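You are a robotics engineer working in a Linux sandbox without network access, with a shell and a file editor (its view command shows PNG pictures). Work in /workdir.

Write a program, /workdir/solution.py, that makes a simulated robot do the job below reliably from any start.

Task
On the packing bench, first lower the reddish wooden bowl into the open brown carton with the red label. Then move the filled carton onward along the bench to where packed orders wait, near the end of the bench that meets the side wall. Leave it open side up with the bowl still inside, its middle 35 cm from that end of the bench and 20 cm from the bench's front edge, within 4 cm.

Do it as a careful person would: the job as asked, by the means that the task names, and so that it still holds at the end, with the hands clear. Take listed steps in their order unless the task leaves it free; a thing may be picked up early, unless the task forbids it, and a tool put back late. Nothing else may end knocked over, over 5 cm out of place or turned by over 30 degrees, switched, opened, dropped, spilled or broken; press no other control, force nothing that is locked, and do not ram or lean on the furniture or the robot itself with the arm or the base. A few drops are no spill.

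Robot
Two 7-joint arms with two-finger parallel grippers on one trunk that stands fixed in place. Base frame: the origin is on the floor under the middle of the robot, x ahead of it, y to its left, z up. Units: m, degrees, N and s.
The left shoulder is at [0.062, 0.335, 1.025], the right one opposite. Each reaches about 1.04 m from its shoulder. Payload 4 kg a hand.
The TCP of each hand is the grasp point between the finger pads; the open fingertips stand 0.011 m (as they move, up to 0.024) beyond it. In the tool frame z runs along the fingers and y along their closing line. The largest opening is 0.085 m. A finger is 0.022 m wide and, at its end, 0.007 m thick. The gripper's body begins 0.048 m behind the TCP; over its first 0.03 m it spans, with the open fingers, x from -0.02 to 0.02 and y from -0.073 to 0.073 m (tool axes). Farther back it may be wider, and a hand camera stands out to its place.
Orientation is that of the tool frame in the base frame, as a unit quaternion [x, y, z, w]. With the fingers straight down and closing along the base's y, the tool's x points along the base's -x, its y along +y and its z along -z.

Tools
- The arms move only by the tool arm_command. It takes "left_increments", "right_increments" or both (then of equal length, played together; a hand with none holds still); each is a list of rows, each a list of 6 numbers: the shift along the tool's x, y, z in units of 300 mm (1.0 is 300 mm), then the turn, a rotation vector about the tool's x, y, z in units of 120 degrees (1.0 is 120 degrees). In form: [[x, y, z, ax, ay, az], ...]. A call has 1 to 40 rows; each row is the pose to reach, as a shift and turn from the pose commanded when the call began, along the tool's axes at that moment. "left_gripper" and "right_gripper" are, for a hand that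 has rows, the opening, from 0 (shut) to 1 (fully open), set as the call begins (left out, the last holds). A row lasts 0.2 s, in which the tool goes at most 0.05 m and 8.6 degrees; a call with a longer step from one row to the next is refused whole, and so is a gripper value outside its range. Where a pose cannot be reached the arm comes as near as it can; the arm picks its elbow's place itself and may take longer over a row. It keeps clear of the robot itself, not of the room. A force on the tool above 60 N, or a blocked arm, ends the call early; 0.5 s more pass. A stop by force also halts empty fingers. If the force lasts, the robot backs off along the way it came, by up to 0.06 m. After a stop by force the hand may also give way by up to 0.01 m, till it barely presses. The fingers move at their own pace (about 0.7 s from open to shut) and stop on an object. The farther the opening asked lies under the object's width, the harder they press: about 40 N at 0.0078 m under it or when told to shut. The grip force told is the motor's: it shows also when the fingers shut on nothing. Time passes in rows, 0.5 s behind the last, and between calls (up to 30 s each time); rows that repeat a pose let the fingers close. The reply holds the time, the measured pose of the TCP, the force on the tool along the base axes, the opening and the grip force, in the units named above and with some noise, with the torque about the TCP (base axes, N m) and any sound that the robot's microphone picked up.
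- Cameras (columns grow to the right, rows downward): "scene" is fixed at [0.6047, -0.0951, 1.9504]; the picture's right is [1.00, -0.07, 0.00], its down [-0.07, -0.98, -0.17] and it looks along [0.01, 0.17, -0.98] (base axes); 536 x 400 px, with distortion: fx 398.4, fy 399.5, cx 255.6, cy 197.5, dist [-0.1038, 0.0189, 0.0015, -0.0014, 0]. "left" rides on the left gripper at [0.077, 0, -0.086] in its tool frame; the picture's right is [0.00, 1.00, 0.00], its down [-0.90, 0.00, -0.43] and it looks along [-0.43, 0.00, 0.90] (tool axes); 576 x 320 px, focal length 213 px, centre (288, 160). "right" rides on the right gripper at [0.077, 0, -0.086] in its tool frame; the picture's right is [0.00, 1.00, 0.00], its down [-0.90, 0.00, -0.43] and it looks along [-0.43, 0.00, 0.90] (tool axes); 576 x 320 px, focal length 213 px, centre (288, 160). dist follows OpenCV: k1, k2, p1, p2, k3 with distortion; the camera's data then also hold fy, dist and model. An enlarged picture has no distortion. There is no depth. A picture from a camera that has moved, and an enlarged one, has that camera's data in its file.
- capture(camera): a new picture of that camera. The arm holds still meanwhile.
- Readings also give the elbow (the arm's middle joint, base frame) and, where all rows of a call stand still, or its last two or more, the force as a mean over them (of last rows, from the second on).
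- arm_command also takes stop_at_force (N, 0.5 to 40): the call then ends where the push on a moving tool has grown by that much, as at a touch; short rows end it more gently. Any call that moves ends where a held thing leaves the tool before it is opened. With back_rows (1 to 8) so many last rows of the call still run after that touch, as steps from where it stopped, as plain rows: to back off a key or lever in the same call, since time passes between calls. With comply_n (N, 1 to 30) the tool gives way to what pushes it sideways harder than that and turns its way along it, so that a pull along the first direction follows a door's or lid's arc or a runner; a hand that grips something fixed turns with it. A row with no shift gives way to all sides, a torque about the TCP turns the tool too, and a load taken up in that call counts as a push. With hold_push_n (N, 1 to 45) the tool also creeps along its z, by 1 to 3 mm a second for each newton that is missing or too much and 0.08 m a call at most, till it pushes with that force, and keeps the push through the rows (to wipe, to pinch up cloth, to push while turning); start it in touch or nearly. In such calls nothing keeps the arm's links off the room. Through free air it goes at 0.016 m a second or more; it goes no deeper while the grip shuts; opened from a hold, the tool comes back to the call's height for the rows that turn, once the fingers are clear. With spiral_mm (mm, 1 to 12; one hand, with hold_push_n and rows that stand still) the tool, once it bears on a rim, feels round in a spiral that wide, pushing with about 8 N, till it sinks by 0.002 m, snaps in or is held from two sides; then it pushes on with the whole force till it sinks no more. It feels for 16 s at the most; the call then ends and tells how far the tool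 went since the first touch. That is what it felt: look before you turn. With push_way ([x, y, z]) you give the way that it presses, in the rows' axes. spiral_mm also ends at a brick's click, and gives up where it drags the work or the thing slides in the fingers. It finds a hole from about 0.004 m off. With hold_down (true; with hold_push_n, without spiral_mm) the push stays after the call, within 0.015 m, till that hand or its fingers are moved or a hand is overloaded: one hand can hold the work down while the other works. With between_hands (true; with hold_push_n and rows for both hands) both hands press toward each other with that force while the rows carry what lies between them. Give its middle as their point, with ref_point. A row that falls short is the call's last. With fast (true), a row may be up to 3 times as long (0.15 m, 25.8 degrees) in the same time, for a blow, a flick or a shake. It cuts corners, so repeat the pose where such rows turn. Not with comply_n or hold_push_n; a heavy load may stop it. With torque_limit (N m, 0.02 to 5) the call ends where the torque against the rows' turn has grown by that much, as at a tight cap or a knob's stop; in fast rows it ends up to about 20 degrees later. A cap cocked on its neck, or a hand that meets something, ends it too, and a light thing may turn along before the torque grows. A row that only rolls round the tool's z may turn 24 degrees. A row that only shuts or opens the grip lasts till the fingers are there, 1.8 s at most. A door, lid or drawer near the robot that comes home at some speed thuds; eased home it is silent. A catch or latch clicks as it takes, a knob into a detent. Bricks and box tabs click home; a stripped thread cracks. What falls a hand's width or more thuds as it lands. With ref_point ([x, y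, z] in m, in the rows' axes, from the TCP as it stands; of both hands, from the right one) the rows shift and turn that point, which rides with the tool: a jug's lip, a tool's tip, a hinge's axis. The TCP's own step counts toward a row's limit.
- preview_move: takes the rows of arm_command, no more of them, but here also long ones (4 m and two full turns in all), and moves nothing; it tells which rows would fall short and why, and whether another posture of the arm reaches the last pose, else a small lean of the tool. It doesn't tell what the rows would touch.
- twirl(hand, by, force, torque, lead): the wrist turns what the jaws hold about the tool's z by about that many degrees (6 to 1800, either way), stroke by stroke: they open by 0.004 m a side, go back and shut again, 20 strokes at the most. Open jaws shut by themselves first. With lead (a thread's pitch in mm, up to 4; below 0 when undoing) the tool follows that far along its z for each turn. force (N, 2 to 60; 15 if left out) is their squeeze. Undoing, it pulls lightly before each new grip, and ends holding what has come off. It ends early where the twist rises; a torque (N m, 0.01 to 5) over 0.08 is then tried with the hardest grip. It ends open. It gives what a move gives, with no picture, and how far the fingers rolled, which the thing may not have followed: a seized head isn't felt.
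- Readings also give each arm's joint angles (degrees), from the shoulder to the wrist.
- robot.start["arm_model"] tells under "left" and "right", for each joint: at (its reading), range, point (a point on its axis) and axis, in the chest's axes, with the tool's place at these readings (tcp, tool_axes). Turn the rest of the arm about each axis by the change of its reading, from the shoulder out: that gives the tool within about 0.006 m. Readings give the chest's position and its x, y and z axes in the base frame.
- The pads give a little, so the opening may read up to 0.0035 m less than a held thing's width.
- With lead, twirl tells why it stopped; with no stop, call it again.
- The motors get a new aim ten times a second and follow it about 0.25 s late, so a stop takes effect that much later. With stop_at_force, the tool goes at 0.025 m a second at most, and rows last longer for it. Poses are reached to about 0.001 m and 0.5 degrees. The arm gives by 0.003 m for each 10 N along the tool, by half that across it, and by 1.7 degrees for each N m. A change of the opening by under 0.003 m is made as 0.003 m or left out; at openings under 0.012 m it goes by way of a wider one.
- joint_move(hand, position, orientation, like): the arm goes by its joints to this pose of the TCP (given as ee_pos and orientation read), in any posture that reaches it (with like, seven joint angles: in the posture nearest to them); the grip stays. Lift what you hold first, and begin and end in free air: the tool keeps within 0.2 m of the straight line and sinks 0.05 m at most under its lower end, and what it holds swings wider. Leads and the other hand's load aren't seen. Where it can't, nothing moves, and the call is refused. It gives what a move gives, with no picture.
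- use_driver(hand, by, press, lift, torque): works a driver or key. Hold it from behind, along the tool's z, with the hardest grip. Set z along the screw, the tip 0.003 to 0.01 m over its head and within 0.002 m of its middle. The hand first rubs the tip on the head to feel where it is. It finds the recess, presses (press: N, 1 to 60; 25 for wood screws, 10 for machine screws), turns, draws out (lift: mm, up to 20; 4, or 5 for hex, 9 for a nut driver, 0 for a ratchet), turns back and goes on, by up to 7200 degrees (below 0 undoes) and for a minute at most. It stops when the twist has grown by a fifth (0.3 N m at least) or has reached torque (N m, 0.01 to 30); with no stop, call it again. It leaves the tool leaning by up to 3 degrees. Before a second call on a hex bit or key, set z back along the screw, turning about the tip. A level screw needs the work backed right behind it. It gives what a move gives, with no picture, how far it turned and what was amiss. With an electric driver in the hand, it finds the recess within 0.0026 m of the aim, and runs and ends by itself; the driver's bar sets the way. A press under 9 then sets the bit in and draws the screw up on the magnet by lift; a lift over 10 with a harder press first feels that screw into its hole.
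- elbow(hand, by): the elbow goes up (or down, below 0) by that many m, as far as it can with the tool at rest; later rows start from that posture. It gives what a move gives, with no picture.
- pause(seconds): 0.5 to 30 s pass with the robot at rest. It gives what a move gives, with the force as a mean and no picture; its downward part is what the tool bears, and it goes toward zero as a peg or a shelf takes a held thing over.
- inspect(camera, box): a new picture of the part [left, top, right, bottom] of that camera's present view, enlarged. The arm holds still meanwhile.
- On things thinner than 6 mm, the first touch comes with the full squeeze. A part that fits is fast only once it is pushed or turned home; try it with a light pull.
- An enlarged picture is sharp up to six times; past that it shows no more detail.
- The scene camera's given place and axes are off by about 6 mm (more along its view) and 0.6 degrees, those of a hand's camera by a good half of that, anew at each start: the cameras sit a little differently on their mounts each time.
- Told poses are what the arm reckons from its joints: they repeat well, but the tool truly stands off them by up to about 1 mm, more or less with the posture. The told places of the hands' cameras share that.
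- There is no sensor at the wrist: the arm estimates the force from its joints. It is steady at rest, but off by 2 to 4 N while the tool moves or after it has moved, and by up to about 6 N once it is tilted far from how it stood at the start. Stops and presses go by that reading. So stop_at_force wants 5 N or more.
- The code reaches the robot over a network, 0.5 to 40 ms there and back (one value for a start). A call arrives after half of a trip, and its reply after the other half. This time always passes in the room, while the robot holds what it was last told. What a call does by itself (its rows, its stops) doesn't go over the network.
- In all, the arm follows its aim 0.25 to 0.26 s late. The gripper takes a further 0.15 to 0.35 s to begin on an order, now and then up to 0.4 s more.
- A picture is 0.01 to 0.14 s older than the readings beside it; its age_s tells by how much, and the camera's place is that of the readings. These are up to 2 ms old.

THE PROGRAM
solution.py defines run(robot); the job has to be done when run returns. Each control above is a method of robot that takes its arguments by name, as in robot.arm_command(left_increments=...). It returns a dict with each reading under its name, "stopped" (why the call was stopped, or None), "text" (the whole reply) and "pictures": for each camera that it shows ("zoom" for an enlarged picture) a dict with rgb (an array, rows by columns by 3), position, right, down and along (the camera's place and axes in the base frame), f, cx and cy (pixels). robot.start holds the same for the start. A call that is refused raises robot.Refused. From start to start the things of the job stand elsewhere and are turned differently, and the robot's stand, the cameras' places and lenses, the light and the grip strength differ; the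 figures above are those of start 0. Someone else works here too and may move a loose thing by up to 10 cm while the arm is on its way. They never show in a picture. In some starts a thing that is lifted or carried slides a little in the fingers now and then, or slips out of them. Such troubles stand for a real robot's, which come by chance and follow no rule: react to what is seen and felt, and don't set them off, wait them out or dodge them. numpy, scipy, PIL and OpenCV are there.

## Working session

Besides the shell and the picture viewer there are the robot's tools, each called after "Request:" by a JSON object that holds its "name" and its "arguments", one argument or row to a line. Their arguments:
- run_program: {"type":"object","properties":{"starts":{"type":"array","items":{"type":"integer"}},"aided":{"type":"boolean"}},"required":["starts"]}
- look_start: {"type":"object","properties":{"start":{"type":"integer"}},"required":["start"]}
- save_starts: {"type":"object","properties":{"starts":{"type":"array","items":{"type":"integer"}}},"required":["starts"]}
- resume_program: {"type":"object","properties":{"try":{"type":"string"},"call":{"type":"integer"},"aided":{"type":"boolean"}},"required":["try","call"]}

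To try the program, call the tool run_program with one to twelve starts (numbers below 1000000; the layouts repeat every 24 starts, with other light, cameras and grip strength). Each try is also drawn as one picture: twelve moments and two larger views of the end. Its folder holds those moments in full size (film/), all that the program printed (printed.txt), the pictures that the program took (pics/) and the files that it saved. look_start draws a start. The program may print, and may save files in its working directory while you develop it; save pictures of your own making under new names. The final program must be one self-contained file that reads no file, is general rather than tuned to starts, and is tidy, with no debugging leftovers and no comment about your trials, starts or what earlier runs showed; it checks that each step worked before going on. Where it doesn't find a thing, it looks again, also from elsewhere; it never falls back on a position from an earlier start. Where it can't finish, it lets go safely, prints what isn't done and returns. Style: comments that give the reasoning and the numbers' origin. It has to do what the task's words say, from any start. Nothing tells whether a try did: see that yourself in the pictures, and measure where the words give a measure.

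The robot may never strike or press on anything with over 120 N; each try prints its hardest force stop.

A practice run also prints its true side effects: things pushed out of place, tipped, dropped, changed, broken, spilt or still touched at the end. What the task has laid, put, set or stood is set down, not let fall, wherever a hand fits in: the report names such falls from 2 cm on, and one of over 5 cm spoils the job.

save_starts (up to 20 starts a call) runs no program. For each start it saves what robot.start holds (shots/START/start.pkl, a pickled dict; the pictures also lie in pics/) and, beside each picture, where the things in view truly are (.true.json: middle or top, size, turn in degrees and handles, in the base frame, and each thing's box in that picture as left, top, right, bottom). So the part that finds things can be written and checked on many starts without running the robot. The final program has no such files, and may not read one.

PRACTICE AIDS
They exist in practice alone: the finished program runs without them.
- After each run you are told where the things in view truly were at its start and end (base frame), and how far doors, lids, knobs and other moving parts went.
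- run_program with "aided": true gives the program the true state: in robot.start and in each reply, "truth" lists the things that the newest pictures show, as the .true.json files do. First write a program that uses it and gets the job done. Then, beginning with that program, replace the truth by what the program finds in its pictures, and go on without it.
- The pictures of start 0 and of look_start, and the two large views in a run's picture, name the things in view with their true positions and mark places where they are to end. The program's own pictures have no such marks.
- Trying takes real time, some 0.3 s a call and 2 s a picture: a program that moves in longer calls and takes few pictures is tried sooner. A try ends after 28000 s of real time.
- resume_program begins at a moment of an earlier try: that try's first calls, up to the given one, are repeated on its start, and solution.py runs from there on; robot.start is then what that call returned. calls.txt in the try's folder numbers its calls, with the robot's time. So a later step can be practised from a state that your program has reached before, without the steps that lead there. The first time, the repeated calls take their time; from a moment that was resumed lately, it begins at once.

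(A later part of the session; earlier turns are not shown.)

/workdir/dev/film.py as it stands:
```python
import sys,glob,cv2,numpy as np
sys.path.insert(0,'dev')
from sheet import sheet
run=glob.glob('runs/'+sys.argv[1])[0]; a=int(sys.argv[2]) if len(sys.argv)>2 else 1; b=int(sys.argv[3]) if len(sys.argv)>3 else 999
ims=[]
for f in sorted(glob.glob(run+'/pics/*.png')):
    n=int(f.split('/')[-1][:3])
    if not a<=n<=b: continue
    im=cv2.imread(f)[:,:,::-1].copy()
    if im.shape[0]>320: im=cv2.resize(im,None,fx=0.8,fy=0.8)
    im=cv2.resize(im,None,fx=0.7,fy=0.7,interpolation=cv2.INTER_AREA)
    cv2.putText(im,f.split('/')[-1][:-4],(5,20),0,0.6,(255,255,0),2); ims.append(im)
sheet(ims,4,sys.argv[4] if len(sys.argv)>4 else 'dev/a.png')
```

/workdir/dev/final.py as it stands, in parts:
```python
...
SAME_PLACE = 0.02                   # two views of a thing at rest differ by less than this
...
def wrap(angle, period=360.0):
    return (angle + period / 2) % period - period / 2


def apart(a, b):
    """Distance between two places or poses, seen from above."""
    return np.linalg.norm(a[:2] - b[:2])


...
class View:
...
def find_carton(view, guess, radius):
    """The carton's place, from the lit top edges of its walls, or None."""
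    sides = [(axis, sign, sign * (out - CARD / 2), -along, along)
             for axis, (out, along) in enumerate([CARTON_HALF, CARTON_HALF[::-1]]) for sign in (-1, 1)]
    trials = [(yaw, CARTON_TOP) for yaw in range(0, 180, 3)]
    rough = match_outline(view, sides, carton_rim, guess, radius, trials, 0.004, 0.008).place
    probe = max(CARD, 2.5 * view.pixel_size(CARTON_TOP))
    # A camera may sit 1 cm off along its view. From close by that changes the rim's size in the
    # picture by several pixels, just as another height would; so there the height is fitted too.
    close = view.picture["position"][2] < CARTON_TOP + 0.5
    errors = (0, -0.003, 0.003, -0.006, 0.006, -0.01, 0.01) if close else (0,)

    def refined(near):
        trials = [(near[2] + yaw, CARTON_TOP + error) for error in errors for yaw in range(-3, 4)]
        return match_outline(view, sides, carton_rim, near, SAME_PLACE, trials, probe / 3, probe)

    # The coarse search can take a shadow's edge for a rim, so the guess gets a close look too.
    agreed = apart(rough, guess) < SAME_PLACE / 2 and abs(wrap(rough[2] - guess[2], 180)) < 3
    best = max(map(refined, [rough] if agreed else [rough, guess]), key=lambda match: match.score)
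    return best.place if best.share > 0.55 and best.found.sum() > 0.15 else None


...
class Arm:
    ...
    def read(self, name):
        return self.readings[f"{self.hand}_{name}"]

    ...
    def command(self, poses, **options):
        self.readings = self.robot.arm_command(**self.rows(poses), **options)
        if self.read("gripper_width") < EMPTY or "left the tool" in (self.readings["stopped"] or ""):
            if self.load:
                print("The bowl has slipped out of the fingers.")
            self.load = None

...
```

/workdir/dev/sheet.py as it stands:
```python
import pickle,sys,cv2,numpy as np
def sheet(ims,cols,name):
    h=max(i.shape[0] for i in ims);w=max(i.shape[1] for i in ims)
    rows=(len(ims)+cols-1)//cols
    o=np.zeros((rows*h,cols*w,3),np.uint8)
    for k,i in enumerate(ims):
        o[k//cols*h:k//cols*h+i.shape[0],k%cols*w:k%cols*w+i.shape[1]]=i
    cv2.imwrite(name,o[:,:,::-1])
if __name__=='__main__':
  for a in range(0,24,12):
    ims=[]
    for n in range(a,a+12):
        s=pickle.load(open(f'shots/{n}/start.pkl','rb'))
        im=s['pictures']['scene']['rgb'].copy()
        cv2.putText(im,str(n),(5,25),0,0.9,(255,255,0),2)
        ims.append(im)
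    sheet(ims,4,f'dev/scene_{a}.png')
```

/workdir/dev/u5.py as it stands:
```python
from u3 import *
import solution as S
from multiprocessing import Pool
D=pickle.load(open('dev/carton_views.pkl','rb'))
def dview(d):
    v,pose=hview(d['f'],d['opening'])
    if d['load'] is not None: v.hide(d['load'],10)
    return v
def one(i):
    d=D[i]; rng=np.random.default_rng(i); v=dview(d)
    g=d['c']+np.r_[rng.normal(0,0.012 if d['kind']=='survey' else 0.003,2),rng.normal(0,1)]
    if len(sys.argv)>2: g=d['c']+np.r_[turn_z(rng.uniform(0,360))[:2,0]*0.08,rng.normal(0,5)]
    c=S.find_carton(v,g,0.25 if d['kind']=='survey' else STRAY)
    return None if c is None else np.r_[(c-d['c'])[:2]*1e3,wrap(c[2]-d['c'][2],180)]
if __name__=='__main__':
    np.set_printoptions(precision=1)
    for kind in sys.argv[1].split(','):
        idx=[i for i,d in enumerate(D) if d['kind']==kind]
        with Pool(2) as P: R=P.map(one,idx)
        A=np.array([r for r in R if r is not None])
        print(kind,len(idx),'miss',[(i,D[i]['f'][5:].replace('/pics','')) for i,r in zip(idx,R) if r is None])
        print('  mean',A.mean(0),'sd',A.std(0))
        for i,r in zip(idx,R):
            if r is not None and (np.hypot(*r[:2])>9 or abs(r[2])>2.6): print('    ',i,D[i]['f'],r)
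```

Request:
{"name": "run_program", "arguments": {
  "starts": [136,64,1,14,18,20,13,11,10,2,23,21],
  "aided": true
}}

```text
start 136: the program ran to its end; ended at 100 s after 51 calls; force stops 0; side effects: none; picture: runs/016_start136/film.png
truly, at the start (base frame, m): finished cherry bowl middle [0.789, 0.115, 0.904], turned -164.0 degrees; shipping carton middle [0.847, 0.352, 0.935], turned 6.0 degrees; packing bench top [0.88, 0.18, 0.88], turned -90.0 degrees
truly, at the end (base frame, m): finished cherry bowl middle [0.8, -0.153, 0.908], turned -178.0 degrees; shipping carton middle [0.777, -0.149, 0.935], turned 6.0 degrees; packing bench top [0.88, 0.18, 0.88], turned -90.0 degrees
truly, parts that move: parcel scale switch turns from 0 (shut) to 50 (open) degrees: 0 at the start, 0 to 0 on the way, 0 at the end; parcel scale pan slides from 0 (shut) to 12 (open) mm: -0 at the start, -0 to -0 on the way, -0 at the end
pretend [  9.6 -44.5   0. ]
under: aside [-0.8  1.4  0. ]
The carton is no longer where it was; following it.
under: aside [-0.7  0.1  0. ]
Done: the bowl is in the carton, which stands 0.2 cm from its place.

start 64: the program ran to its end; ended at 109 s after 58 calls; force stops 0; side effects: none; picture: runs/016_start64/film.png
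truly, at the start (base frame, m): finished cherry bowl middle [0.789, 0.115, 0.904], turned -164.0 degrees; shipping carton middle [0.847, 0.352, 0.935], turned 6.0 degrees; packing bench top [0.88, 0.18, 0.88], turned -90.0 degrees
truly, at the end (base frame, m): finished cherry bowl middle [0.805, -0.149, 0.908], turned -177.0 degrees; shipping carton middle [0.78, -0.147, 0.935], turned 6.0 degrees; packing bench top [0.88, 0.18, 0.88], turned -90.0 degrees
truly, parts that move: parcel scale switch turns from 0 (shut) to 50 (open) degrees: 0 at the start, 0 to 0 on the way, 0 at the end; parcel scale pan slides from 0 (shut) to 12 (open) mm: -0 at the start, -0 to -0 on the way, -0 at the end; gift cupboard right door turns from 0 (shut) to 110 (open) degrees: 0 at the start, 0 to 0 on the way, 0 at the end
The thing to grip is no longer where it was; looking again.
pretend [  9.6 -44.5   0. ]
under: aside [3.7 1.2 0. ]
The carton is no longer where it was; following it.
under: kept [3.7 1.2 0. ]
Done: the bowl is in the carton, which stands 0.3 cm from its place.

start 1: the program ran to its end; ended at 94 s after 48 calls; force stops 0; side effects: none; picture: runs/016_start1/film.png
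truly, at the start (base frame, m): finished cherry bowl middle [0.899, -0.076, 0.904], turned -102.0 degrees; shipping carton middle [0.852, 0.156, 0.935], turned 177.0 degrees; packing bench top [0.88, 0.13, 0.88], turned -90.0 degrees
truly, at the end (base frame, m): finished cherry bowl middle [0.795, -0.212, 0.908], turned -103.0 degrees; shipping carton middle [0.772, -0.196, 0.935], turned 177.0 degrees; packing bench top [0.88, 0.13, 0.88], turned -90.0 degrees
truly, parts that move: parcel scale switch turns from 0 (shut) to 50 (open) degrees: 0 at the start, 0 to 0 on the way, 0 at the end; parcel scale pan slides from 0 (shut) to 12 (open) mm: -0 at the start, -0 to -0 on the way, -0 at the end
pretend [-41.7 -49.1   0. ]
under: aside [ 4.3 -3.9  0. ]
The carton is no longer where it was; following it.
under: kept [ 4.3 -3.9  0. ]
Done: the bowl is in the carton, which stands 0.3 cm from its place.

start 14: the program ran to its end; ended at 97 s after 48 calls; force stops 0; side effects: none; picture: runs/016_start14/film.png
truly, at the start (base frame, m): finished cherry bowl middle [0.801, -0.067, 0.904], turned 160.0 degrees; shipping carton middle [0.907, 0.271, 0.935], turned -123.0 degrees; packing bench top [0.93, 0.13, 0.88], turned -90.0 degrees
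truly, at the end (base frame, m): finished cherry bowl middle [0.858, -0.185, 0.908], turned 155.0 degrees; shipping carton middle [0.831, -0.194, 0.935], turned -137.0 degrees; packing bench top [0.93, 0.13, 0.88], turned -90.0 degrees
truly, parts that move: parcel scale switch turns from 0 (shut) to 50 (open) degrees: 0 at the start, 0 to 0 on the way, 0 at the end; parcel scale pan slides from 0 (shut) to 12 (open) mm: -0 at the start, -0 to -0 on the way, -0 at the end
pretend [-67.5 -30.7   0. ]
under: aside [0.1 2.4 1. ]
The carton is no longer where it was; following it.
under: kept [0.1 2.4 1. ]
Done: the bowl is in the carton, which stands 0.3 cm from its place.

start 18: the program ran to its end; ended at 101 s after 48 calls; force stops 0; side effects: none; picture: runs/016_start18/film.png
truly, at the start (base frame, m): finished cherry bowl middle [0.698, -0.032, 0.904], turned 99.0 degrees; shipping carton middle [0.859, 0.271, 0.935], turned 29.0 degrees; packing bench top [0.88, 0.13, 0.88], turned -90.0 degrees
truly, at the end (base frame, m): finished cherry bowl middle [0.809, -0.197, 0.908], turned 114.0 degrees; shipping carton middle [0.78, -0.196, 0.935], turned 30.0 degrees; packing bench top [0.88, 0.13, 0.88], turned -90.0 degrees
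truly, parts that move: parcel scale switch turns from 0 (shut) to 50 (open) degrees: 0 at the start, 0 to 0 on the way, 0 at the end; parcel scale pan slides from 0 (shut) to 12 (open) mm: -0 at the start, -0 to -0 on the way, -0 at the end
pretend [-61.7  46.2   0. ]
under: aside [-0.6  1.2  0. ]
The carton is no longer where it was; following it.
under: kept [-0.6  1.2  0. ]
Done: the bowl is in the carton, which stands 0.2 cm from its place.

start 20: the program ran to its end; ended at 121 s after 63 calls; force stops 0; side effects: none; picture: runs/016_start20/film.png
truly, at the start (base frame, m): finished cherry bowl middle [0.779, 0.015, 0.904], turned 134.0 degrees; shipping carton middle [0.858, 0.313, 0.935], turned -108.0 degrees
truly, at the end (base frame, m): finished cherry bowl middle [0.842, -0.137, 0.908], turned 162.0 degrees; shipping carton middle [0.83, -0.148, 0.935], turned -107.0 degrees; packing bench top [0.93, 0.18, 0.88], turned -90.0 degrees
truly, parts that move: parcel scale switch turns from 0 (shut) to 50 (open) degrees: 0 at the start, 0 to 0 on the way, 0 at the end; parcel scale pan slides from 0 (shut) to 12 (open) mm: -0 at the start, -0 to -0 on the way, -0 at the end
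The wall to grip is not between the fingers; looking again.
pretend [-76.3  13.3   0. ]
under: aside [-4.1  4.   1. ]
The carton is no longer where it was; following it.
under: kept [-4.1  4.   1. ]
Done: the bowl is in the carton, which stands 0.5 cm from its place.

start 13: the program ran to its end; ended at 123 s after 65 calls; force stops 0; side effects: none; picture: runs/016_start13/film.png
truly, at the start (base frame, m): finished cherry bowl middle [0.785, -0.028, 0.904], turned -20.0 degrees; shipping carton middle [0.846, 0.257, 0.935], turned 136.0 degrees; packing bench top [0.88, 0.08, 0.88], turned -90.0 degrees
truly, at the end (base frame, m): finished cherry bowl middle [0.807, -0.268, 0.908], turned 0.0 degrees; shipping carton middle [0.781, -0.253, 0.935], turned 136.0 degrees; packing bench top [0.88, 0.08, 0.88], turned -90.0 degrees
truly, parts that move: parcel scale switch turns from 0 (shut) to 50 (open) degrees: 0 at the start, 0 to 0 on the way, 0 at the end; parcel scale pan slides from 0 (shut) to 12 (open) mm: -0 at the start, -0 to -0 on the way, -0 at the end
The wall to grip is not between the fingers; looking again.
pretend [-29.7  77.1   0. ]
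under: aside [-3.8  3.3  0. ]
The carton is no longer where it was; following it.
under: kept [-3.8  3.3  0. ]
under: kept [-3.8  3.3  0. ]
Done: the bowl is in the carton, which stands 0.4 cm from its place.

start 11: the program ran to its end; ended at 103 s after 53 calls; force stops 0; side effects: none; picture: runs/016_start11/film.png
truly, at the start (base frame, m): finished cherry bowl middle [0.845, -0.05, 0.904], turned 125.0 degrees; shipping carton middle [0.679, 0.23, 0.935], turned -110.0 degrees; packing bench top [0.83, 0.08, 0.88], turned -90.0 degrees
truly, at the end (base frame, m): finished cherry bowl middle [0.732, -0.226, 0.908], turned 176.0 degrees; shipping carton middle [0.73, -0.248, 0.935], turned -110.0 degrees; packing bench top [0.83, 0.08, 0.88], turned -90.0 degrees
truly, parts that move: parcel scale switch turns from 0 (shut) to 50 (open) degrees: 0 at the start, 0 to 0 on the way, 0 at the end; parcel scale pan slides from 0 (shut) to 12 (open) mm: -0 at the start, -0 to -0 on the way, -0 at the end
pretend [ -8.  -72.6   0. ]
under: aside [-40.4 -28.3 -90. ]
The carton is no longer where it was; following it.
under: aside [-3.8 -3.7  0. ]
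The carton is no longer where it was; following it.
under: kept [-3.8 -3.7  0. ]
Done: the bowl is in the carton, which stands 0.4 cm from its place.

start 10: the program ran to its end; ended at 96 s after 48 calls; force stops 0; side effects: none; picture: runs/016_start10/film.png
truly, at the start (base frame, m): finished cherry bowl middle [0.764, 0.007, 0.904], turned 155.0 degrees; shipping carton middle [0.81, 0.285, 0.935], turned 65.0 degrees; packing bench top [0.88, 0.13, 0.88], turned -90.0 degrees
truly, at the end (base frame, m): finished cherry bowl middle [0.791, -0.192, 0.908], turned -175.0 degrees; shipping carton middle [0.774, -0.2, 0.935], turned 65.0 degrees; packing bench top [0.88, 0.13, 0.88], turned -90.0 degrees
truly, parts that move: parcel scale switch turns from 0 (shut) to 50 (open) degrees: 0 at the start, 0 to 0 on the way, 0 at the end; parcel scale pan slides from 0 (shut) to 12 (open) mm: -0 at the start, -0 to -0 on the way, -0 at the end
pretend [-61.6 -36.3   0. ]
under: aside [ 1.9 -0.6  0. ]
The carton is no longer where it was; following it.
under: kept [ 1.9 -0.6  0. ]
Done: the bowl is in the carton, which stands 0.3 cm from its place.

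start 2: the program ran to its end; ended at 99 s after 48 calls; force stops 0; side effects: none; picture: runs/016_start2/film.png
truly, at the start (base frame, m): finished cherry bowl middle [0.82, -0.06, 0.904], turned 47.0 degrees; shipping carton middle [0.809, 0.315, 0.935], turned 16.0 degrees; packing bench top [0.88, 0.13, 0.88], turned -90.0 degrees
truly, at the end (base frame, m): finished cherry bowl middle [0.784, -0.213, 0.908], turned 58.0 degrees; shipping carton middle [0.777, -0.203, 0.935], turned 1.0 degrees; packing bench top [0.88, 0.13, 0.88], turned -90.0 degrees
truly, parts that move: parcel scale switch turns from 0 (shut) to 50 (open) degrees: 0 at the start, 0 to 0 on the way, 0 at the end; parcel scale pan slides from 0 (shut) to 12 (open) mm: -0 at the start, -0 to -0 on the way, -0 at the end
pretend [-65.6   1.7   0. ]
under: aside [-2.9  0.8  0. ]
The carton is no longer where it was; following it.
under: kept [-2.9  0.8  0. ]
Done: the bowl is in the carton, which stands 0.7 cm from its place.

start 23: the program ran to its end; ended at 119 s after 62 calls; force stops 0; side effects: none; picture: runs/016_start23/film.png
truly, at the start (base frame, m): finished cherry bowl middle [0.702, -0.023, 0.904], turned 165.0 degrees; shipping carton middle [0.744, 0.342, 0.935], turned -24.0 degrees; packing bench top [0.88, 0.18, 0.88], turned -90.0 degrees
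truly, at the end (base frame, m): finished cherry bowl middle [0.805, -0.152, 0.908], turned -175.0 degrees; shipping carton middle [0.786, -0.152, 0.935], turned -24.0 degrees; packing bench top [0.88, 0.18, 0.88], turned -90.0 degrees
truly, parts that move: parcel scale switch turns from 0 (shut) to 50 (open) degrees: 0 at the start, 0 to 0 on the way, 0 at the end; parcel scale pan slides from 0 (shut) to 12 (open) mm: -0 at the start, -0 to -0 on the way, -0 at the end
The wall to grip is not between the fingers; looking again.
pretend [ 29.4 -77.1   0. ]
under: aside [-4.8 -0.6 -1. ]
The carton is no longer where it was; following it.
under: kept [-4.8 -0.6 -1. ]
Done: the bowl is in the carton, which stands 0.1 cm from its place.

start 21: the program ran to its end; ended at 94 s after 48 calls; force stops 0; side effects: none; picture: runs/016_start21/film.png
truly, at the start (base frame, m): finished cherry bowl middle [0.766, -0.073, 0.904], turned 20.0 degrees; shipping carton middle [0.681, 0.154, 0.935], turned 2.0 degrees; packing bench top [0.88, 0.13, 0.88], turned -90.0 degrees
truly, at the end (base frame, m): finished cherry bowl middle [0.794, -0.205, 0.908], turned 48.0 degrees; shipping carton middle [0.773, -0.196, 0.935], turned 2.0 degrees; packing bench top [0.88, 0.13, 0.88], turned -90.0 degrees
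truly, parts that move: parcel scale switch turns from 0 (shut) to 50 (open) degrees: 0 at the start, 0 to 0 on the way, 0 at the end
pretend [-39.3 -40.1   0. ]
under: aside [-1.3 -2.2  0. ]
The carton is no longer where it was; following it.
under: kept [-1.3 -2.2  0. ]
Done: the bowl is in the carton, which stands 0.5 cm from its place.
```

```bash
cd /workdir && cp dev/final.py solution.py && python3 - <<'EOF'
s = open('solution.py').read()
def rep(a, b):
    global s
    assert s.count(a) == 1, (s.count(a), a)
    s = s.replace(a, b)
rep('''    # The coarse search can take a shadow's edge for a rim, so the guess gets a close look too.
    agreed = apart(rough, guess) < SAME_PLACE / 2 and abs(wrap(rough[2] - guess[2], 180)) < 3
    best = max(map(refined, [rough] if agreed else [rough, guess]), key=lambda match: match.score)
''', '''    # The coarse search can take a shadow's edge for a rim, and a lone corner fits two ways. So
    # the guess gets a close look too, and wins unless 3 cm more of rim speak against it.
    best = refined(rough)
    if apart(rough, guess) > SAME_PLACE / 2 or abs(wrap(rough[2] - guess[2], 180)) > 3:
        unmoved = refined(guess)
        best = unmoved if unmoved.score > best.score - 0.03 else best
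''')
open('solution.py', 'w').write(s)
EOF
cp solution.py dev/final.py; (time python3 dev/u5.py survey,load,wall) 2>&1;  (time python3 dev/u5.py survey,wall moved) 2>&1
```

```text
survey 138 miss []
  mean [-0.3 -0.2  0.1] sd [2.4 2.8 0.4]
load 40 miss [(26, '012_start121/027_left'), (124, '014_start140/027_left'), (183, '015_start18/027_left')]
  mean [ 0.2 -1.1 -0. ] sd [3.  2.9 0.3]
     72 runs/012_start130/pics/026_left [-8.9 -3.3  0. ]
     77 runs/012_start131/pics/027_left [ 6.1 -7.8 -0.3]
     93 runs/014_start134/pics/027_left [ 4.9 -9.8  0. ]
wall 40 miss []
  mean [-0.5 -1.5  0.2] sd [2.7 2.5 0.5]
     75 runs/012_start130/pics/047_left [-8.5 -3.8  0. ]

real	3m19.354s
user	5m51.508s
sys	0m29.308s
survey 138 miss []
  mean [-0.4 -0.2  0.1] sd [2.4 2.7 0.3]
     123 runs/014_start140/pics/012_left [1.3 9.  1. ]
wall 40 miss []
  mean [-0.6 -1.3  0.1] sd [2.8 2.4 0.5]
     75 runs/012_start130/pics/047_left [-8.3 -3.6  0. ]

real	3m24.020s
user	5m59.963s
sys	0m33.312s
```

Request:
{"name": "run_program", "arguments": {
  "starts": [144,145,146,147,148,149,150,151,152,153,154,155]
}}

```text
start 144: the program ran to its end; ended at 95 s after 43 calls; force stops 0; side effects: none; picture: runs/017_start144/film.png
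truly, at the start (base frame, m): finished cherry bowl middle [0.879, -0.013, 0.904], turned 164.0 degrees; shipping carton middle [0.708, 0.275, 0.935], turned -95.0 degrees; packing bench top [0.88, 0.13, 0.88], turned -90.0 degrees
truly, at the end (base frame, m): finished cherry bowl middle [0.781, -0.183, 0.908], turned -131.0 degrees; shipping carton middle [0.782, -0.201, 0.935], turned -94.0 degrees; packing bench top [0.88, 0.13, 0.88], turned -90.0 degrees
truly, parts that move: parcel scale switch turns from 0 (shut) to 50 (open) degrees: 0 at the start, 0 to 0 on the way, 0 at the end; parcel scale pan slides from 0 (shut) to 12 (open) mm: -0 at the start, -0 to -0 on the way, -0 at the end
Done: the bowl is in the carton, which stands 0.6 cm from its place.

start 145: the program ran to its end; ended at 94 s after 43 calls; force stops 0; side effects: none; picture: runs/017_start145/film.png
truly, at the start (base frame, m): finished cherry bowl middle [0.899, -0.076, 0.904], turned -102.0 degrees; shipping carton middle [0.852, 0.156, 0.935], turned 177.0 degrees; packing bench top [0.88, 0.13, 0.88], turned -90.0 degrees
truly, at the end (base frame, m): finished cherry bowl middle [0.793, -0.213, 0.908], turned -103.0 degrees; shipping carton middle [0.774, -0.201, 0.935], turned 177.0 degrees; packing bench top [0.88, 0.13, 0.88], turned -90.0 degrees
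truly, parts that move: parcel scale switch turns from 0 (shut) to 50 (open) degrees: 0 at the start, 0 to 0 on the way, 0 at the end; parcel scale pan slides from 0 (shut) to 12 (open) mm: -0 at the start, -0 to -0 on the way, -0 at the end
Done: the bowl is in the carton, which stands 0.4 cm from its place.

start 146: the program ran to its end; ended at 114 s after 57 calls; force stops 0; side effects: none; picture: runs/017_start146/film.png
truly, at the start (base frame, m): finished cherry bowl middle [0.82, -0.06, 0.904], turned 47.0 degrees; shipping carton middle [0.809, 0.315, 0.935], turned 16.0 degrees; packing bench top [0.88, 0.13, 0.88], turned -90.0 degrees
truly, at the end (base frame, m): finished cherry bowl middle [0.789, -0.216, 0.908], turned 81.0 degrees; shipping carton middle [0.783, -0.2, 0.935], turned 1.0 degrees; packing bench top [0.88, 0.13, 0.88], turned -90.0 degrees
truly, parts that move: parcel scale switch turns from 0 (shut) to 50 (open) degrees: 0 at the start, 0 to 0 on the way, 0 at the end; parcel scale pan slides from 0 (shut) to 12 (open) mm: -0 at the start, -0 to -0 on the way, -0 at the end
The wall to grip is not between the fingers; looking again.
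Done: the bowl is in the carton, which stands 0.3 cm from its place.

start 147: the program ran to its end; ended at 95 s after 43 calls; force stops 0; side effects: none; picture: runs/017_start147/film.png
truly, at the start (base frame, m): finished cherry bowl middle [0.767, 0.003, 0.904], turned 152.0 degrees; shipping carton middle [0.717, 0.297, 0.935], turned -176.0 degrees; packing bench top [0.83, 0.13, 0.88], turned -90.0 degrees
truly, at the end (base frame, m): finished cherry bowl middle [0.758, -0.207, 0.908], turned 158.0 degrees; shipping carton middle [0.734, -0.2, 0.935], turned -176.0 degrees; packing bench top [0.83, 0.13, 0.88], turned -90.0 degrees
truly, parts that move: parcel scale switch turns from 0 (shut) to 50 (open) degrees: 0 at the start, 0 to 0 on the way, 0 at the end; parcel scale pan slides from 0 (shut) to 12 (open) mm: -0 at the start, -0 to -0 on the way, -0 at the end
Done: the bowl is in the carton, which stands 0.5 cm from its place.

start 148: the program ran to its end; ended at 93 s after 43 calls; force stops 0; side effects: none; picture: runs/017_start148/film.png
truly, at the start (base frame, m): finished cherry bowl middle [0.849, 0.016, 0.904], turned 31.0 degrees; shipping carton middle [0.803, 0.329, 0.935], turned 131.0 degrees; packing bench top [0.88, 0.18, 0.88], turned -90.0 degrees
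truly, at the end (base frame, m): finished cherry bowl middle [0.795, -0.152, 0.908], turned 6.0 degrees; shipping carton middle [0.781, -0.151, 0.935], turned 132.0 degrees; packing bench top [0.88, 0.18, 0.88], turned -90.0 degrees
truly, parts that move: parcel scale switch turns from 0 (shut) to 50 (open) degrees: 0 at the start, 0 to 0 on the way, 0 at the end; parcel scale pan slides from 0 (shut) to 12 (open) mm: -0 at the start, -0 to -0 on the way, -0 at the end
Done: the bowl is in the carton, which stands 0.1 cm from its place.

start 149: the program ran to its end; ended at 111 s after 58 calls; force stops 0; side effects: none; picture: runs/017_start149/film.png
truly, at the start (base frame, m): finished cherry bowl middle [0.686, -0.052, 0.904], turned 91.0 degrees; shipping carton middle [0.724, 0.208, 0.935], turned -168.0 degrees; packing bench top [0.83, 0.08, 0.88], turned -90.0 degrees
truly, at the end (base frame, m): finished cherry bowl middle [0.747, -0.268, 0.908], turned 85.0 degrees; shipping carton middle [0.73, -0.26, 0.935], turned 177.0 degrees; packing bench top [0.83, 0.08, 0.88], turned -90.0 degrees; parcel scale switch middle [0.741, 0.42, 0.896], turned to 0.0 degrees (shut 0.0, open 50.0)
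truly, parts that move: parcel scale switch turns from 0 (shut) to 50 (open) degrees: 0 at the start, 0 to 0 on the way, 0 at the end; parcel scale pan slides from 0 (shut) to 12 (open) mm: -0 at the start, -0 to -0 on the way, -0 at the end
The wall to grip is not between the fingers; looking again.
Done: the bowl is in the carton, which stands 0.2 cm from its place.

start 150: the program ran to its end; ended at 94 s after 43 calls; force stops 0; side effects: none; picture: runs/017_start150/film.png
truly, at the start (base frame, m): finished cherry bowl middle [0.871, 0.038, 0.904], turned -84.0 degrees; shipping carton middle [0.724, 0.304, 0.935], turned 160.0 degrees; packing bench top [0.88, 0.18, 0.88], turned -90.0 degrees
truly, at the end (base frame, m): finished cherry bowl middle [0.789, -0.164, 0.908], turned -98.0 degrees; shipping carton middle [0.772, -0.152, 0.935], turned 159.0 degrees; packing bench top [0.88, 0.18, 0.88], turned -90.0 degrees
truly, parts that move: parcel scale switch turns from 0 (shut) to 50 (open) degrees: 0 at the start, 0 to 0 on the way, 0 at the end; parcel scale pan slides from 0 (shut) to 12 (open) mm: -0 at the start, -0 to -0 on the way, -0 at the end
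Done: the bowl is in the carton, which stands 0.2 cm from its place.

start 151: the program ran to its end; ended at 114 s after 58 calls; force stops 0; side effects: none; picture: runs/017_start151/film.png
truly, at the start (base frame, m): finished cherry bowl middle [0.857, -0.037, 0.904], turned -127.0 degrees; shipping carton middle [0.717, 0.274, 0.935], turned 90.0 degrees; packing bench top [0.88, 0.13, 0.88], turned -90.0 degrees
truly, at the end (base frame, m): finished cherry bowl middle [0.779, -0.183, 0.908], turned -46.0 degrees; shipping carton middle [0.781, -0.202, 0.935], turned 90.0 degrees; packing bench top [0.88, 0.13, 0.88], turned -90.0 degrees
truly, parts that move: parcel scale switch turns from 0 (shut) to 50 (open) degrees: 0 at the start, 0 to 0 on the way, 0 at the end; parcel scale pan slides from 0 (shut) to 12 (open) mm: -0 at the start, -0 to -0 on the way, -0 at the end
The bowl has slipped out of the fingers.
Done: the bowl is in the carton, which stands 0.2 cm from its place.

start 152: the program ran to its end; ended at 96 s after 43 calls; force stops 0; side effects: none; picture: runs/017_start152/film.png
truly, at the start (base frame, m): finished cherry bowl middle [0.793, -0.038, 0.904], turned 9.0 degrees; shipping carton middle [0.756, 0.218, 0.935], turned 65.0 degrees; packing bench top [0.88, 0.13, 0.88], turned -90.0 degrees
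truly, at the end (base frame, m): finished cherry bowl middle [0.793, -0.179, 0.908], turned 47.0 degrees; shipping carton middle [0.781, -0.194, 0.935], turned 65.0 degrees; packing bench top [0.88, 0.13, 0.88], turned -90.0 degrees
truly, parts that move: parcel scale switch turns from 0 (shut) to 50 (open) degrees: 0 at the start, 0 to 0 on the way, 0 at the end; parcel scale pan slides from 0 (shut) to 12 (open) mm: -0 at the start, -0 to -0 on the way, -0 at the end
Done: the bowl is in the carton, which stands 0.7 cm from its place.

start 153: the program ran to its end; ended at 96 s after 43 calls; force stops 0; side effects: none; picture: runs/017_start153/film.png
truly, at the start (base frame, m): finished cherry bowl middle [0.796, -0.025, 0.904], turned 129.0 degrees; shipping carton middle [0.738, 0.261, 0.935], turned 165.0 degrees; packing bench top [0.88, 0.13, 0.88], turned -90.0 degrees
truly, at the end (base frame, m): finished cherry bowl middle [0.794, -0.201, 0.908], turned 138.0 degrees; shipping carton middle [0.772, -0.203, 0.935], turned 165.0 degrees; packing bench top [0.88, 0.13, 0.88], turned -90.0 degrees
truly, parts that move: parcel scale switch turns from 0 (shut) to 50 (open) degrees: 0 at the start, 0 to 0 on the way, 0 at the end; parcel scale pan slides from 0 (shut) to 12 (open) mm: -0 at the start, -0 to -0 on the way, -0 at the end
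Done: the bowl is in the carton, which stands 0.4 cm from its place.

start 154: the program ran to its end; ended at 94 s after 43 calls; force stops 0; side effects: none; picture: runs/017_start154/film.png
truly, at the start (base frame, m): finished cherry bowl middle [0.764, 0.007, 0.904], turned 155.0 degrees; shipping carton middle [0.81, 0.285, 0.935], turned 65.0 degrees; packing bench top [0.88, 0.13, 0.88], turned -90.0 degrees
truly, at the end (base frame, m): finished cherry bowl middle [0.795, -0.194, 0.908], turned -177.0 degrees; shipping carton middle [0.781, -0.2, 0.935], turned 67.0 degrees; packing bench top [0.88, 0.13, 0.88], turned -90.0 degrees
truly, parts that move: parcel scale switch turns from 0 (shut) to 50 (open) degrees: 0 at the start, 0 to 0 on the way, 0 at the end; parcel scale pan slides from 0 (shut) to 12 (open) mm: -0 at the start, -0 to -0 on the way, -0 at the end
Done: the bowl is in the carton, which stands 0.5 cm from its place.

start 155: the program ran to its end; ended at 113 s after 57 calls; force stops 0; side effects: none; picture: runs/017_start155/film.png
truly, at the start (base frame, m): finished cherry bowl middle [0.845, -0.05, 0.904], turned 125.0 degrees; shipping carton middle [0.679, 0.23, 0.935], turned -110.0 degrees; packing bench top [0.83, 0.08, 0.88], turned -90.0 degrees
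truly, at the end (base frame, m): finished cherry bowl middle [0.75, -0.24, 0.908], turned -154.0 degrees; shipping carton middle [0.727, -0.256, 0.935], turned -110.0 degrees; packing bench top [0.83, 0.08, 0.88], turned -90.0 degrees
truly, parts that move: parcel scale switch turns from 0 (shut) to 50 (open) degrees: 0 at the start, 0 to 0 on the way, 0 at the end; parcel scale pan slides from 0 (shut) to 12 (open) mm: -0 at the start, -0 to -0 on the way, -0 at the end
The wall to grip is not between the fingers; looking again.
Done: the bowl is in the carton, which stands 0.4 cm from its place.
```

Request:
{"name": "run_program", "arguments": {
  "starts": [156,157,158,159,160,161,162,163,164,165,166,167]
}}

```text
start 156: the program ran to its end; ended at 93 s after 43 calls; force stops 0; side effects: none; picture: runs/018_start156/film.png
truly, at the start (base frame, m): finished cherry bowl middle [0.896, -0.075, 0.904], turned -141.0 degrees; shipping carton middle [0.794, 0.221, 0.935], turned -143.0 degrees; packing bench top [0.88, 0.13, 0.88], turned -90.0 degrees
truly, at the end (base frame, m): finished cherry bowl middle [0.799, -0.185, 0.908], turned -104.0 degrees; shipping carton middle [0.782, -0.196, 0.935], turned -142.0 degrees; packing bench top [0.88, 0.13, 0.88], turned -90.0 degrees
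truly, parts that move: parcel scale switch turns from 0 (shut) to 50 (open) degrees: 0 at the start, 0 to 0 on the way, 0 at the end; parcel scale pan slides from 0 (shut) to 12 (open) mm: -0 at the start, -0 to -0 on the way, -0 at the end
Done: the bowl is in the carton, which stands 0.2 cm from its place.

start 157: the program ran to its end; ended at 132 s after 72 calls; force stops 0; side effects: none; picture: runs/018_start157/film.png
truly, at the start (base frame, m): finished cherry bowl middle [0.785, -0.028, 0.904], turned -20.0 degrees; shipping carton middle [0.846, 0.257, 0.935], turned 136.0 degrees; packing bench top [0.88, 0.08, 0.88], turned -90.0 degrees
truly, at the end (base frame, m): finished cherry bowl middle [0.813, -0.255, 0.908], turned -21.0 degrees; shipping carton middle [0.783, -0.25, 0.935], turned 136.0 degrees; packing bench top [0.88, 0.08, 0.88], turned -90.0 degrees
truly, parts that move: parcel scale switch turns from 0 (shut) to 50 (open) degrees: 0 at the start, 0 to 0 on the way, 0 at the end; parcel scale pan slides from 0 (shut) to 12 (open) mm: -0 at the start, -0 to -0 on the way, -0 at the end
The wall to grip is not between the fingers; looking again.
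The bowl has slipped out of the fingers.
Done: the bowl is in the carton, which stands 0.4 cm from its place.

start 158: the program ran to its end; ended at 97 s after 43 calls; force stops 0; side effects: none; picture: runs/018_start158/film.png
truly, at the start (base frame, m): finished cherry bowl middle [0.801, -0.067, 0.904], turned 160.0 degrees; shipping carton middle [0.907, 0.271, 0.935], turned -123.0 degrees; packing bench top [0.93, 0.13, 0.88], turned -90.0 degrees
truly, at the end (base frame, m): finished cherry bowl middle [0.851, -0.186, 0.908], turned 160.0 degrees; shipping carton middle [0.829, -0.191, 0.935], turned -138.0 degrees; packing bench top [0.93, 0.13, 0.88], turned -90.0 degrees
truly, parts that move: parcel scale switch turns from 0 (shut) to 50 (open) degrees: 0 at the start, 0 to 0 on the way, 0 at the end; parcel scale pan slides from 0 (shut) to 12 (open) mm: -0 at the start, -0 to -0 on the way, -0 at the end
Done: the bowl is in the carton, which stands 0.1 cm from its place.

start 159: the program ran to its end; ended at 91 s after 43 calls; force stops 0; side effects: none; picture: runs/018_start159/film.png
truly, at the start (base frame, m): finished cherry bowl middle [0.739, 0.043, 0.904], turned -46.0 degrees; shipping carton middle [0.778, 0.369, 0.935], turned -101.0 degrees; packing bench top [0.83, 0.18, 0.88], turned -90.0 degrees
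truly, at the end (base frame, m): finished cherry bowl middle [0.727, -0.143, 0.908], turned -18.0 degrees; shipping carton middle [0.73, -0.156, 0.935], turned -101.0 degrees; packing bench top [0.83, 0.18, 0.88], turned -90.0 degrees
truly, parts that move: parcel scale switch turns from 0 (shut) to 50 (open) degrees: 0 at the start, 0 to 0 on the way, 0 at the end; parcel scale pan slides from 0 (shut) to 12 (open) mm: -0 at the start, -0 to -0 on the way, -0 at the end
Done: the bowl is in the carton, which stands 0.3 cm from its place.

start 160: the program ran to its end; ended at 111 s after 51 calls; force stops 0; side effects: none; picture: runs/018_start160/film.png
truly, at the start (base frame, m): finished cherry bowl middle [0.789, 0.115, 0.904], turned -164.0 degrees; shipping carton middle [0.847, 0.352, 0.935], turned 6.0 degrees; packing bench top [0.88, 0.18, 0.88], turned -90.0 degrees
truly, at the end (base frame, m): finished cherry bowl middle [0.807, -0.152, 0.908], turned -178.0 degrees; shipping carton middle [0.782, -0.145, 0.935], turned 6.0 degrees; packing bench top [0.88, 0.18, 0.88], turned -90.0 degrees
truly, parts that move: parcel scale switch turns from 0 (shut) to 50 (open) degrees: 0 at the start, 0 to 0 on the way, 0 at the end; parcel scale pan slides from 0 (shut) to 12 (open) mm: -0 at the start, -0 to -0 on the way, -0 at the end
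Done: the bowl is in the carton, which stands 0.3 cm from its place.

start 161: the program ran to its end; ended at 118 s after 58 calls; force stops 0; side effects: none; picture: runs/018_start161/film.png
truly, at the start (base frame, m): finished cherry bowl middle [0.83, -0.078, 0.904], turned -19.0 degrees; shipping carton middle [0.735, 0.216, 0.935], turned 112.0 degrees; packing bench top [0.93, 0.13, 0.88], turned -90.0 degrees
truly, at the end (base frame, m): finished cherry bowl middle [0.829, -0.216, 0.908], turned -16.0 degrees; shipping carton middle [0.826, -0.195, 0.935], turned 97.0 degrees; packing bench top [0.93, 0.13, 0.88], turned -90.0 degrees
truly, parts that move: parcel scale switch turns from 0 (shut) to 50 (open) degrees: 0 at the start, 0 to 0 on the way, 0 at the end
The wall to grip is not between the fingers; looking again.
Done: the bowl is in the carton, which stands 0.3 cm from its place.

start 162: the program ran to its end; ended at 111 s after 53 calls; force stops 0; side effects: none; picture: runs/018_start162/film.png
truly, at the start (base frame, m): finished cherry bowl middle [0.698, -0.032, 0.904], turned 99.0 degrees; shipping carton middle [0.859, 0.271, 0.935], turned 29.0 degrees; packing bench top [0.88, 0.13, 0.88], turned -90.0 degrees
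truly, at the end (base frame, m): finished cherry bowl middle [0.801, -0.199, 0.908], turned 117.0 degrees; shipping carton middle [0.775, -0.197, 0.935], turned 29.0 degrees; packing bench top [0.88, 0.13, 0.88], turned -90.0 degrees
truly, parts that move: parcel scale switch turns from 0 (shut) to 50 (open) degrees: 0 at the start, 0 to 0 on the way, 0 at the end; parcel scale pan slides from 0 (shut) to 12 (open) mm: -0 at the start, -0 to -0 on the way, -0 at the end
The thing to grip is no longer where it was; looking again.
Done: the bowl is in the carton, which stands 0.3 cm from its place.

start 163: the program ran to its end; ended at 113 s after 58 calls; force stops 0; side effects: none; picture: runs/018_start163/film.png
truly, at the start (base frame, m): finished cherry bowl middle [0.859, -0.077, 0.904], turned -23.0 degrees; shipping carton middle [0.826, 0.236, 0.935], turned 62.0 degrees; packing bench top [0.88, 0.13, 0.88], turned -90.0 degrees
truly, at the end (base frame, m): finished cherry bowl middle [0.794, -0.192, 0.908], turned 11.0 degrees; shipping carton middle [0.778, -0.201, 0.935], turned 61.0 degrees; packing bench top [0.88, 0.13, 0.88], turned -90.0 degrees
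truly, parts that move: parcel scale switch turns from 0 (shut) to 50 (open) degrees: 0 at the start, 0 to 0 on the way, 0 at the end; parcel scale pan slides from 0 (shut) to 12 (open) mm: -0 at the start, -0 to -0 on the way, -0 at the end
The wall to grip is not between the fingers; looking again.
Done: the bowl is in the carton, which stands 0.3 cm from its place.

start 164: the program ran to its end; ended at 107 s after 53 calls; force stops 0; side effects: none; picture: runs/018_start164/film.png
truly, at the start (base frame, m): finished cherry bowl middle [0.779, 0.015, 0.904], turned 134.0 degrees; shipping carton middle [0.858, 0.313, 0.935], turned -108.0 degrees; packing bench top [0.93, 0.18, 0.88], turned -90.0 degrees
truly, at the end (base frame, m): finished cherry bowl middle [0.819, -0.141, 0.908], turned 152.0 degrees; shipping carton middle [0.825, -0.149, 0.935], turned -107.0 degrees; packing bench top [0.93, 0.18, 0.88], turned -90.0 degrees
truly, parts that move: parcel scale switch turns from 0 (shut) to 50 (open) degrees: 0 at the start, 0 to 0 on the way, 0 at the end; parcel scale pan slides from 0 (shut) to 12 (open) mm: -0 at the start, -0 to -0 on the way, -0 at the end
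The thing to grip is no longer where it was; looking again.
Done: the bowl is in the carton, which stands 0.1 cm from its place.

start 165: the program ran to its end; ended at 90 s after 43 calls; force stops 0; side effects: none; picture: runs/018_start165/film.png
truly, at the start (base frame, m): finished cherry bowl middle [0.766, -0.073, 0.904], turned 20.0 degrees; shipping carton middle [0.681, 0.154, 0.935], turned 2.0 degrees; packing bench top [0.88, 0.13, 0.88], turned -90.0 degrees
truly, at the end (base frame, m): finished cherry bowl middle [0.798, -0.213, 0.908], turned 49.0 degrees; shipping carton middle [0.777, -0.204, 0.935], turned 2.0 degrees; packing bench top [0.88, 0.13, 0.88], turned -90.0 degrees
truly, parts that move: parcel scale switch turns from 0 (shut) to 50 (open) degrees: 0 at the start, 0 to 0 on the way, 0 at the end
Done: the bowl is in the carton, which stands 0.4 cm from its place.

start 166: the program ran to its end; ended at 98 s after 43 calls; force stops 0; side effects: none; picture: runs/018_start166/film.png
truly, at the start (base frame, m): finished cherry bowl middle [0.764, -0.123, 0.904], turned 12.0 degrees; shipping carton middle [0.838, 0.245, 0.935], turned -14.0 degrees; packing bench top [0.88, 0.08, 0.88], turned -90.0 degrees
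truly, at the end (base frame, m): finished cherry bowl middle [0.8, -0.262, 0.908], turned 6.0 degrees; shipping carton middle [0.779, -0.252, 0.935], turned -14.0 degrees; packing bench top [0.88, 0.08, 0.88], turned -90.0 degrees
truly, parts that move: parcel scale switch turns from 0 (shut) to 50 (open) degrees: 0 at the start, 0 to 0 on the way, 0 at the end; parcel scale pan slides from 0 (shut) to 12 (open) mm: -0 at the start, -0 to -0 on the way, -0 at the end
Done: the bowl is in the carton, which stands 0.4 cm from its place.

start 167: the program ran to its end; ended at 95 s after 43 calls; force stops 0; side effects: none; picture: runs/018_start167/film.png
truly, at the start (base frame, m): finished cherry bowl middle [0.702, -0.023, 0.904], turned 165.0 degrees; shipping carton middle [0.744, 0.342, 0.935], turned -24.0 degrees; packing bench top [0.88, 0.18, 0.88], turned -90.0 degrees
truly, at the end (base frame, m): finished cherry bowl middle [0.808, -0.152, 0.908], turned -147.0 degrees; shipping carton middle [0.785, -0.155, 0.935], turned -24.0 degrees; packing bench top [0.88, 0.18, 0.88], turned -90.0 degrees
truly, parts that move: parcel scale switch turns from 0 (shut) to 50 (open) degrees: 0 at the start, 0 to 0 on the way, 0 at the end; parcel scale pan slides from 0 (shut) to 12 (open) mm: -0 at the start, -0 to -0 on the way, -0 at the end
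Done: the bowl is in the carton, which stands 0.3 cm from its place.
```

```bash
cd /workdir && for r in 017_start151 018_start157 018_start160; do echo == $r; cut -d' ' -f1,2,4 runs/$r/calls.txt | tr '\n' ';' | sed 's/arm_command/m/g; s/capture/C/g'; echo; ls runs/$r/pics | grep png | tr '\n' ' '; echo; done; python3 dev/film.py 017_start151 12 40 dev/a.png; python3 dev/film.py 018_start157 12 60 dev/b.png; python3 dev/film.py 018_start160 12 99 dev/c.png
```

```text
== 017_start151
1 7.8 joint_move;2 9.3 m;3 9.3 C;4 12.4 m;5 12.4 C;6 15.8 m;7 27.5 joint_move;8 28.8 m;9 28.8 C;10 33.4 m;11 33.4 C;12 34.5 C;13 37.7 m;14 39.0 m;15 39.0 C;16 42.3 m;17 42.3 C;18 44.1 m;19 45.8 m;20 47.2 m;21 50.0 m;22 50.0 C;23 53.7 m;24 53.7 C;25 54.5 m;26 54.5 C;27 55.6 C;28 58.8 m;29 60.2 m;30 60.2 C;31 63.6 m;32 63.6 C;33 65.7 m;34 67.4 m;35 71.3 m;36 71.3 C;37 71.4 C;38 78.6 m;39 80.1 m;40 82.6 m;41 84.2 m;42 84.2 C;43 86.0 m;44 86.0 C;45 87.5 m;46 88.4 m;47 88.4 C;48 93.2 m;49 94.9 m;50 102.0 m;51 103.5 m;52 104.7 m;53 106.8 m;54 106.8 C;55 109.2 m;56 109.2 C;57 113.3 m;58 114.0 m;
000_left.png 000_right.png 000_scene.png 004_right.png 006_right.png 012_left.png 015_left.png 016_scene.png 019_left.png 022_left.png 028_left.png 030_left.png 032_left.png 033_scene.png 036_left.png 039_left.png 044_left.png 045_scene.png 052_left.png 054_left.png 057_left.png 066_left.png 069_left.png 
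== 018_start157
1 7.8 joint_move;2 9.3 m;3 9.4 C;4 12.4 m;5 12.4 C;6 16.3 m;7 27.4 joint_move;8 29.3 m;9 29.3 C;10 34.0 m;11 34.0 C;12 35.1 C;13 38.4 m;14 39.7 m;15 39.7 C;16 43.5 m;17 43.5 C;18 44.7 m;19 46.2 m;20 48.7 m;21 48.7 C;22 52.4 m;23 52.4 C;24 53.4 m;25 53.4 C;26 54.4 C;27 57.1 m;28 58.5 m;29 58.5 C;30 61.8 m;31 61.8 C;32 63.6 m;33 65.3 m;34 66.8 m;35 68.5 m;36 68.5 C;37 72.6 m;38 72.6 C;39 73.5 m;40 73.5 C;41 74.5 C;42 76.8 m;43 78.1 m;44 78.1 C;45 81.5 m;46 81.5 C;47 83.2 m;48 85.0 m;49 87.8 m;50 87.8 C;51 87.8 C;52 94.7 m;53 96.4 m;54 98.7 m;55 100.0 m;56 100.0 C;57 102.6 m;58 102.6 C;59 104.9 m;60 105.9 m;61 105.9 C;62 110.4 m;63 112.3 m;64 119.8 m;65 121.5 m;66 122.8 m;67 124.5 m;68 124.6 C;69 127.0 m;70 127.0 C;71 131.1 m;72 131.8 m;
000_left.png 000_right.png 000_scene.png 004_right.png 006_right.png 012_left.png 015_left.png 016_scene.png 019_left.png 022_left.png 027_left.png 029_left.png 031_left.png 032_scene.png 035_left.png 038_left.png 044_left.png 046_left.png 049_left.png 050_scene.png 053_left.png 056_left.png 061_left.png 062_scene.png 069_left.png 071_left.png 075_left.png 084_left.png 087_left.png 
== 018_start160
1 7.6 joint_move;2 9.1 m;3 9.2 C;4 12.5 m;5 12.5 C;6 16.1 m;7 27.2 joint_move;8 29.3 m;9 29.3 C;10 34.8 joint_move;11 37.3 m;12 37.3 C;13 40.8 m;14 40.8 C;15 44.1 m;16 44.1 C;17 45.4 C;18 47.7 m;19 49.2 m;20 49.2 C;21 52.7 m;22 52.7 C;23 54.5 m;24 56.3 m;25 59.1 m;26 59.2 C;27 59.2 C;28 61.8 m;29 61.9 C;30 64.5 m;31 71.3 m;32 73.2 m;33 76.0 m;34 78.3 m;35 78.3 C;36 80.8 m;37 80.8 C;38 82.5 m;39 83.4 m;40 83.4 C;41 89.0 m;42 91.1 m;43 98.5 m;44 100.2 m;45 101.5 m;46 103.8 m;47 103.8 C;48 106.3 m;49 106.3 C;50 110.5 m;51 111.2 m;
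000_left.png 000_right.png 000_scene.png 004_right.png 006_right.png 012_scene.png 016_left.png 019_left.png 021_left.png 022_scene.png 025_left.png 028_left.png 033_left.png 034_scene.png 036_left.png 045_left.png 047_left.png 051_left.png 061_left.png 063_left.png 
```

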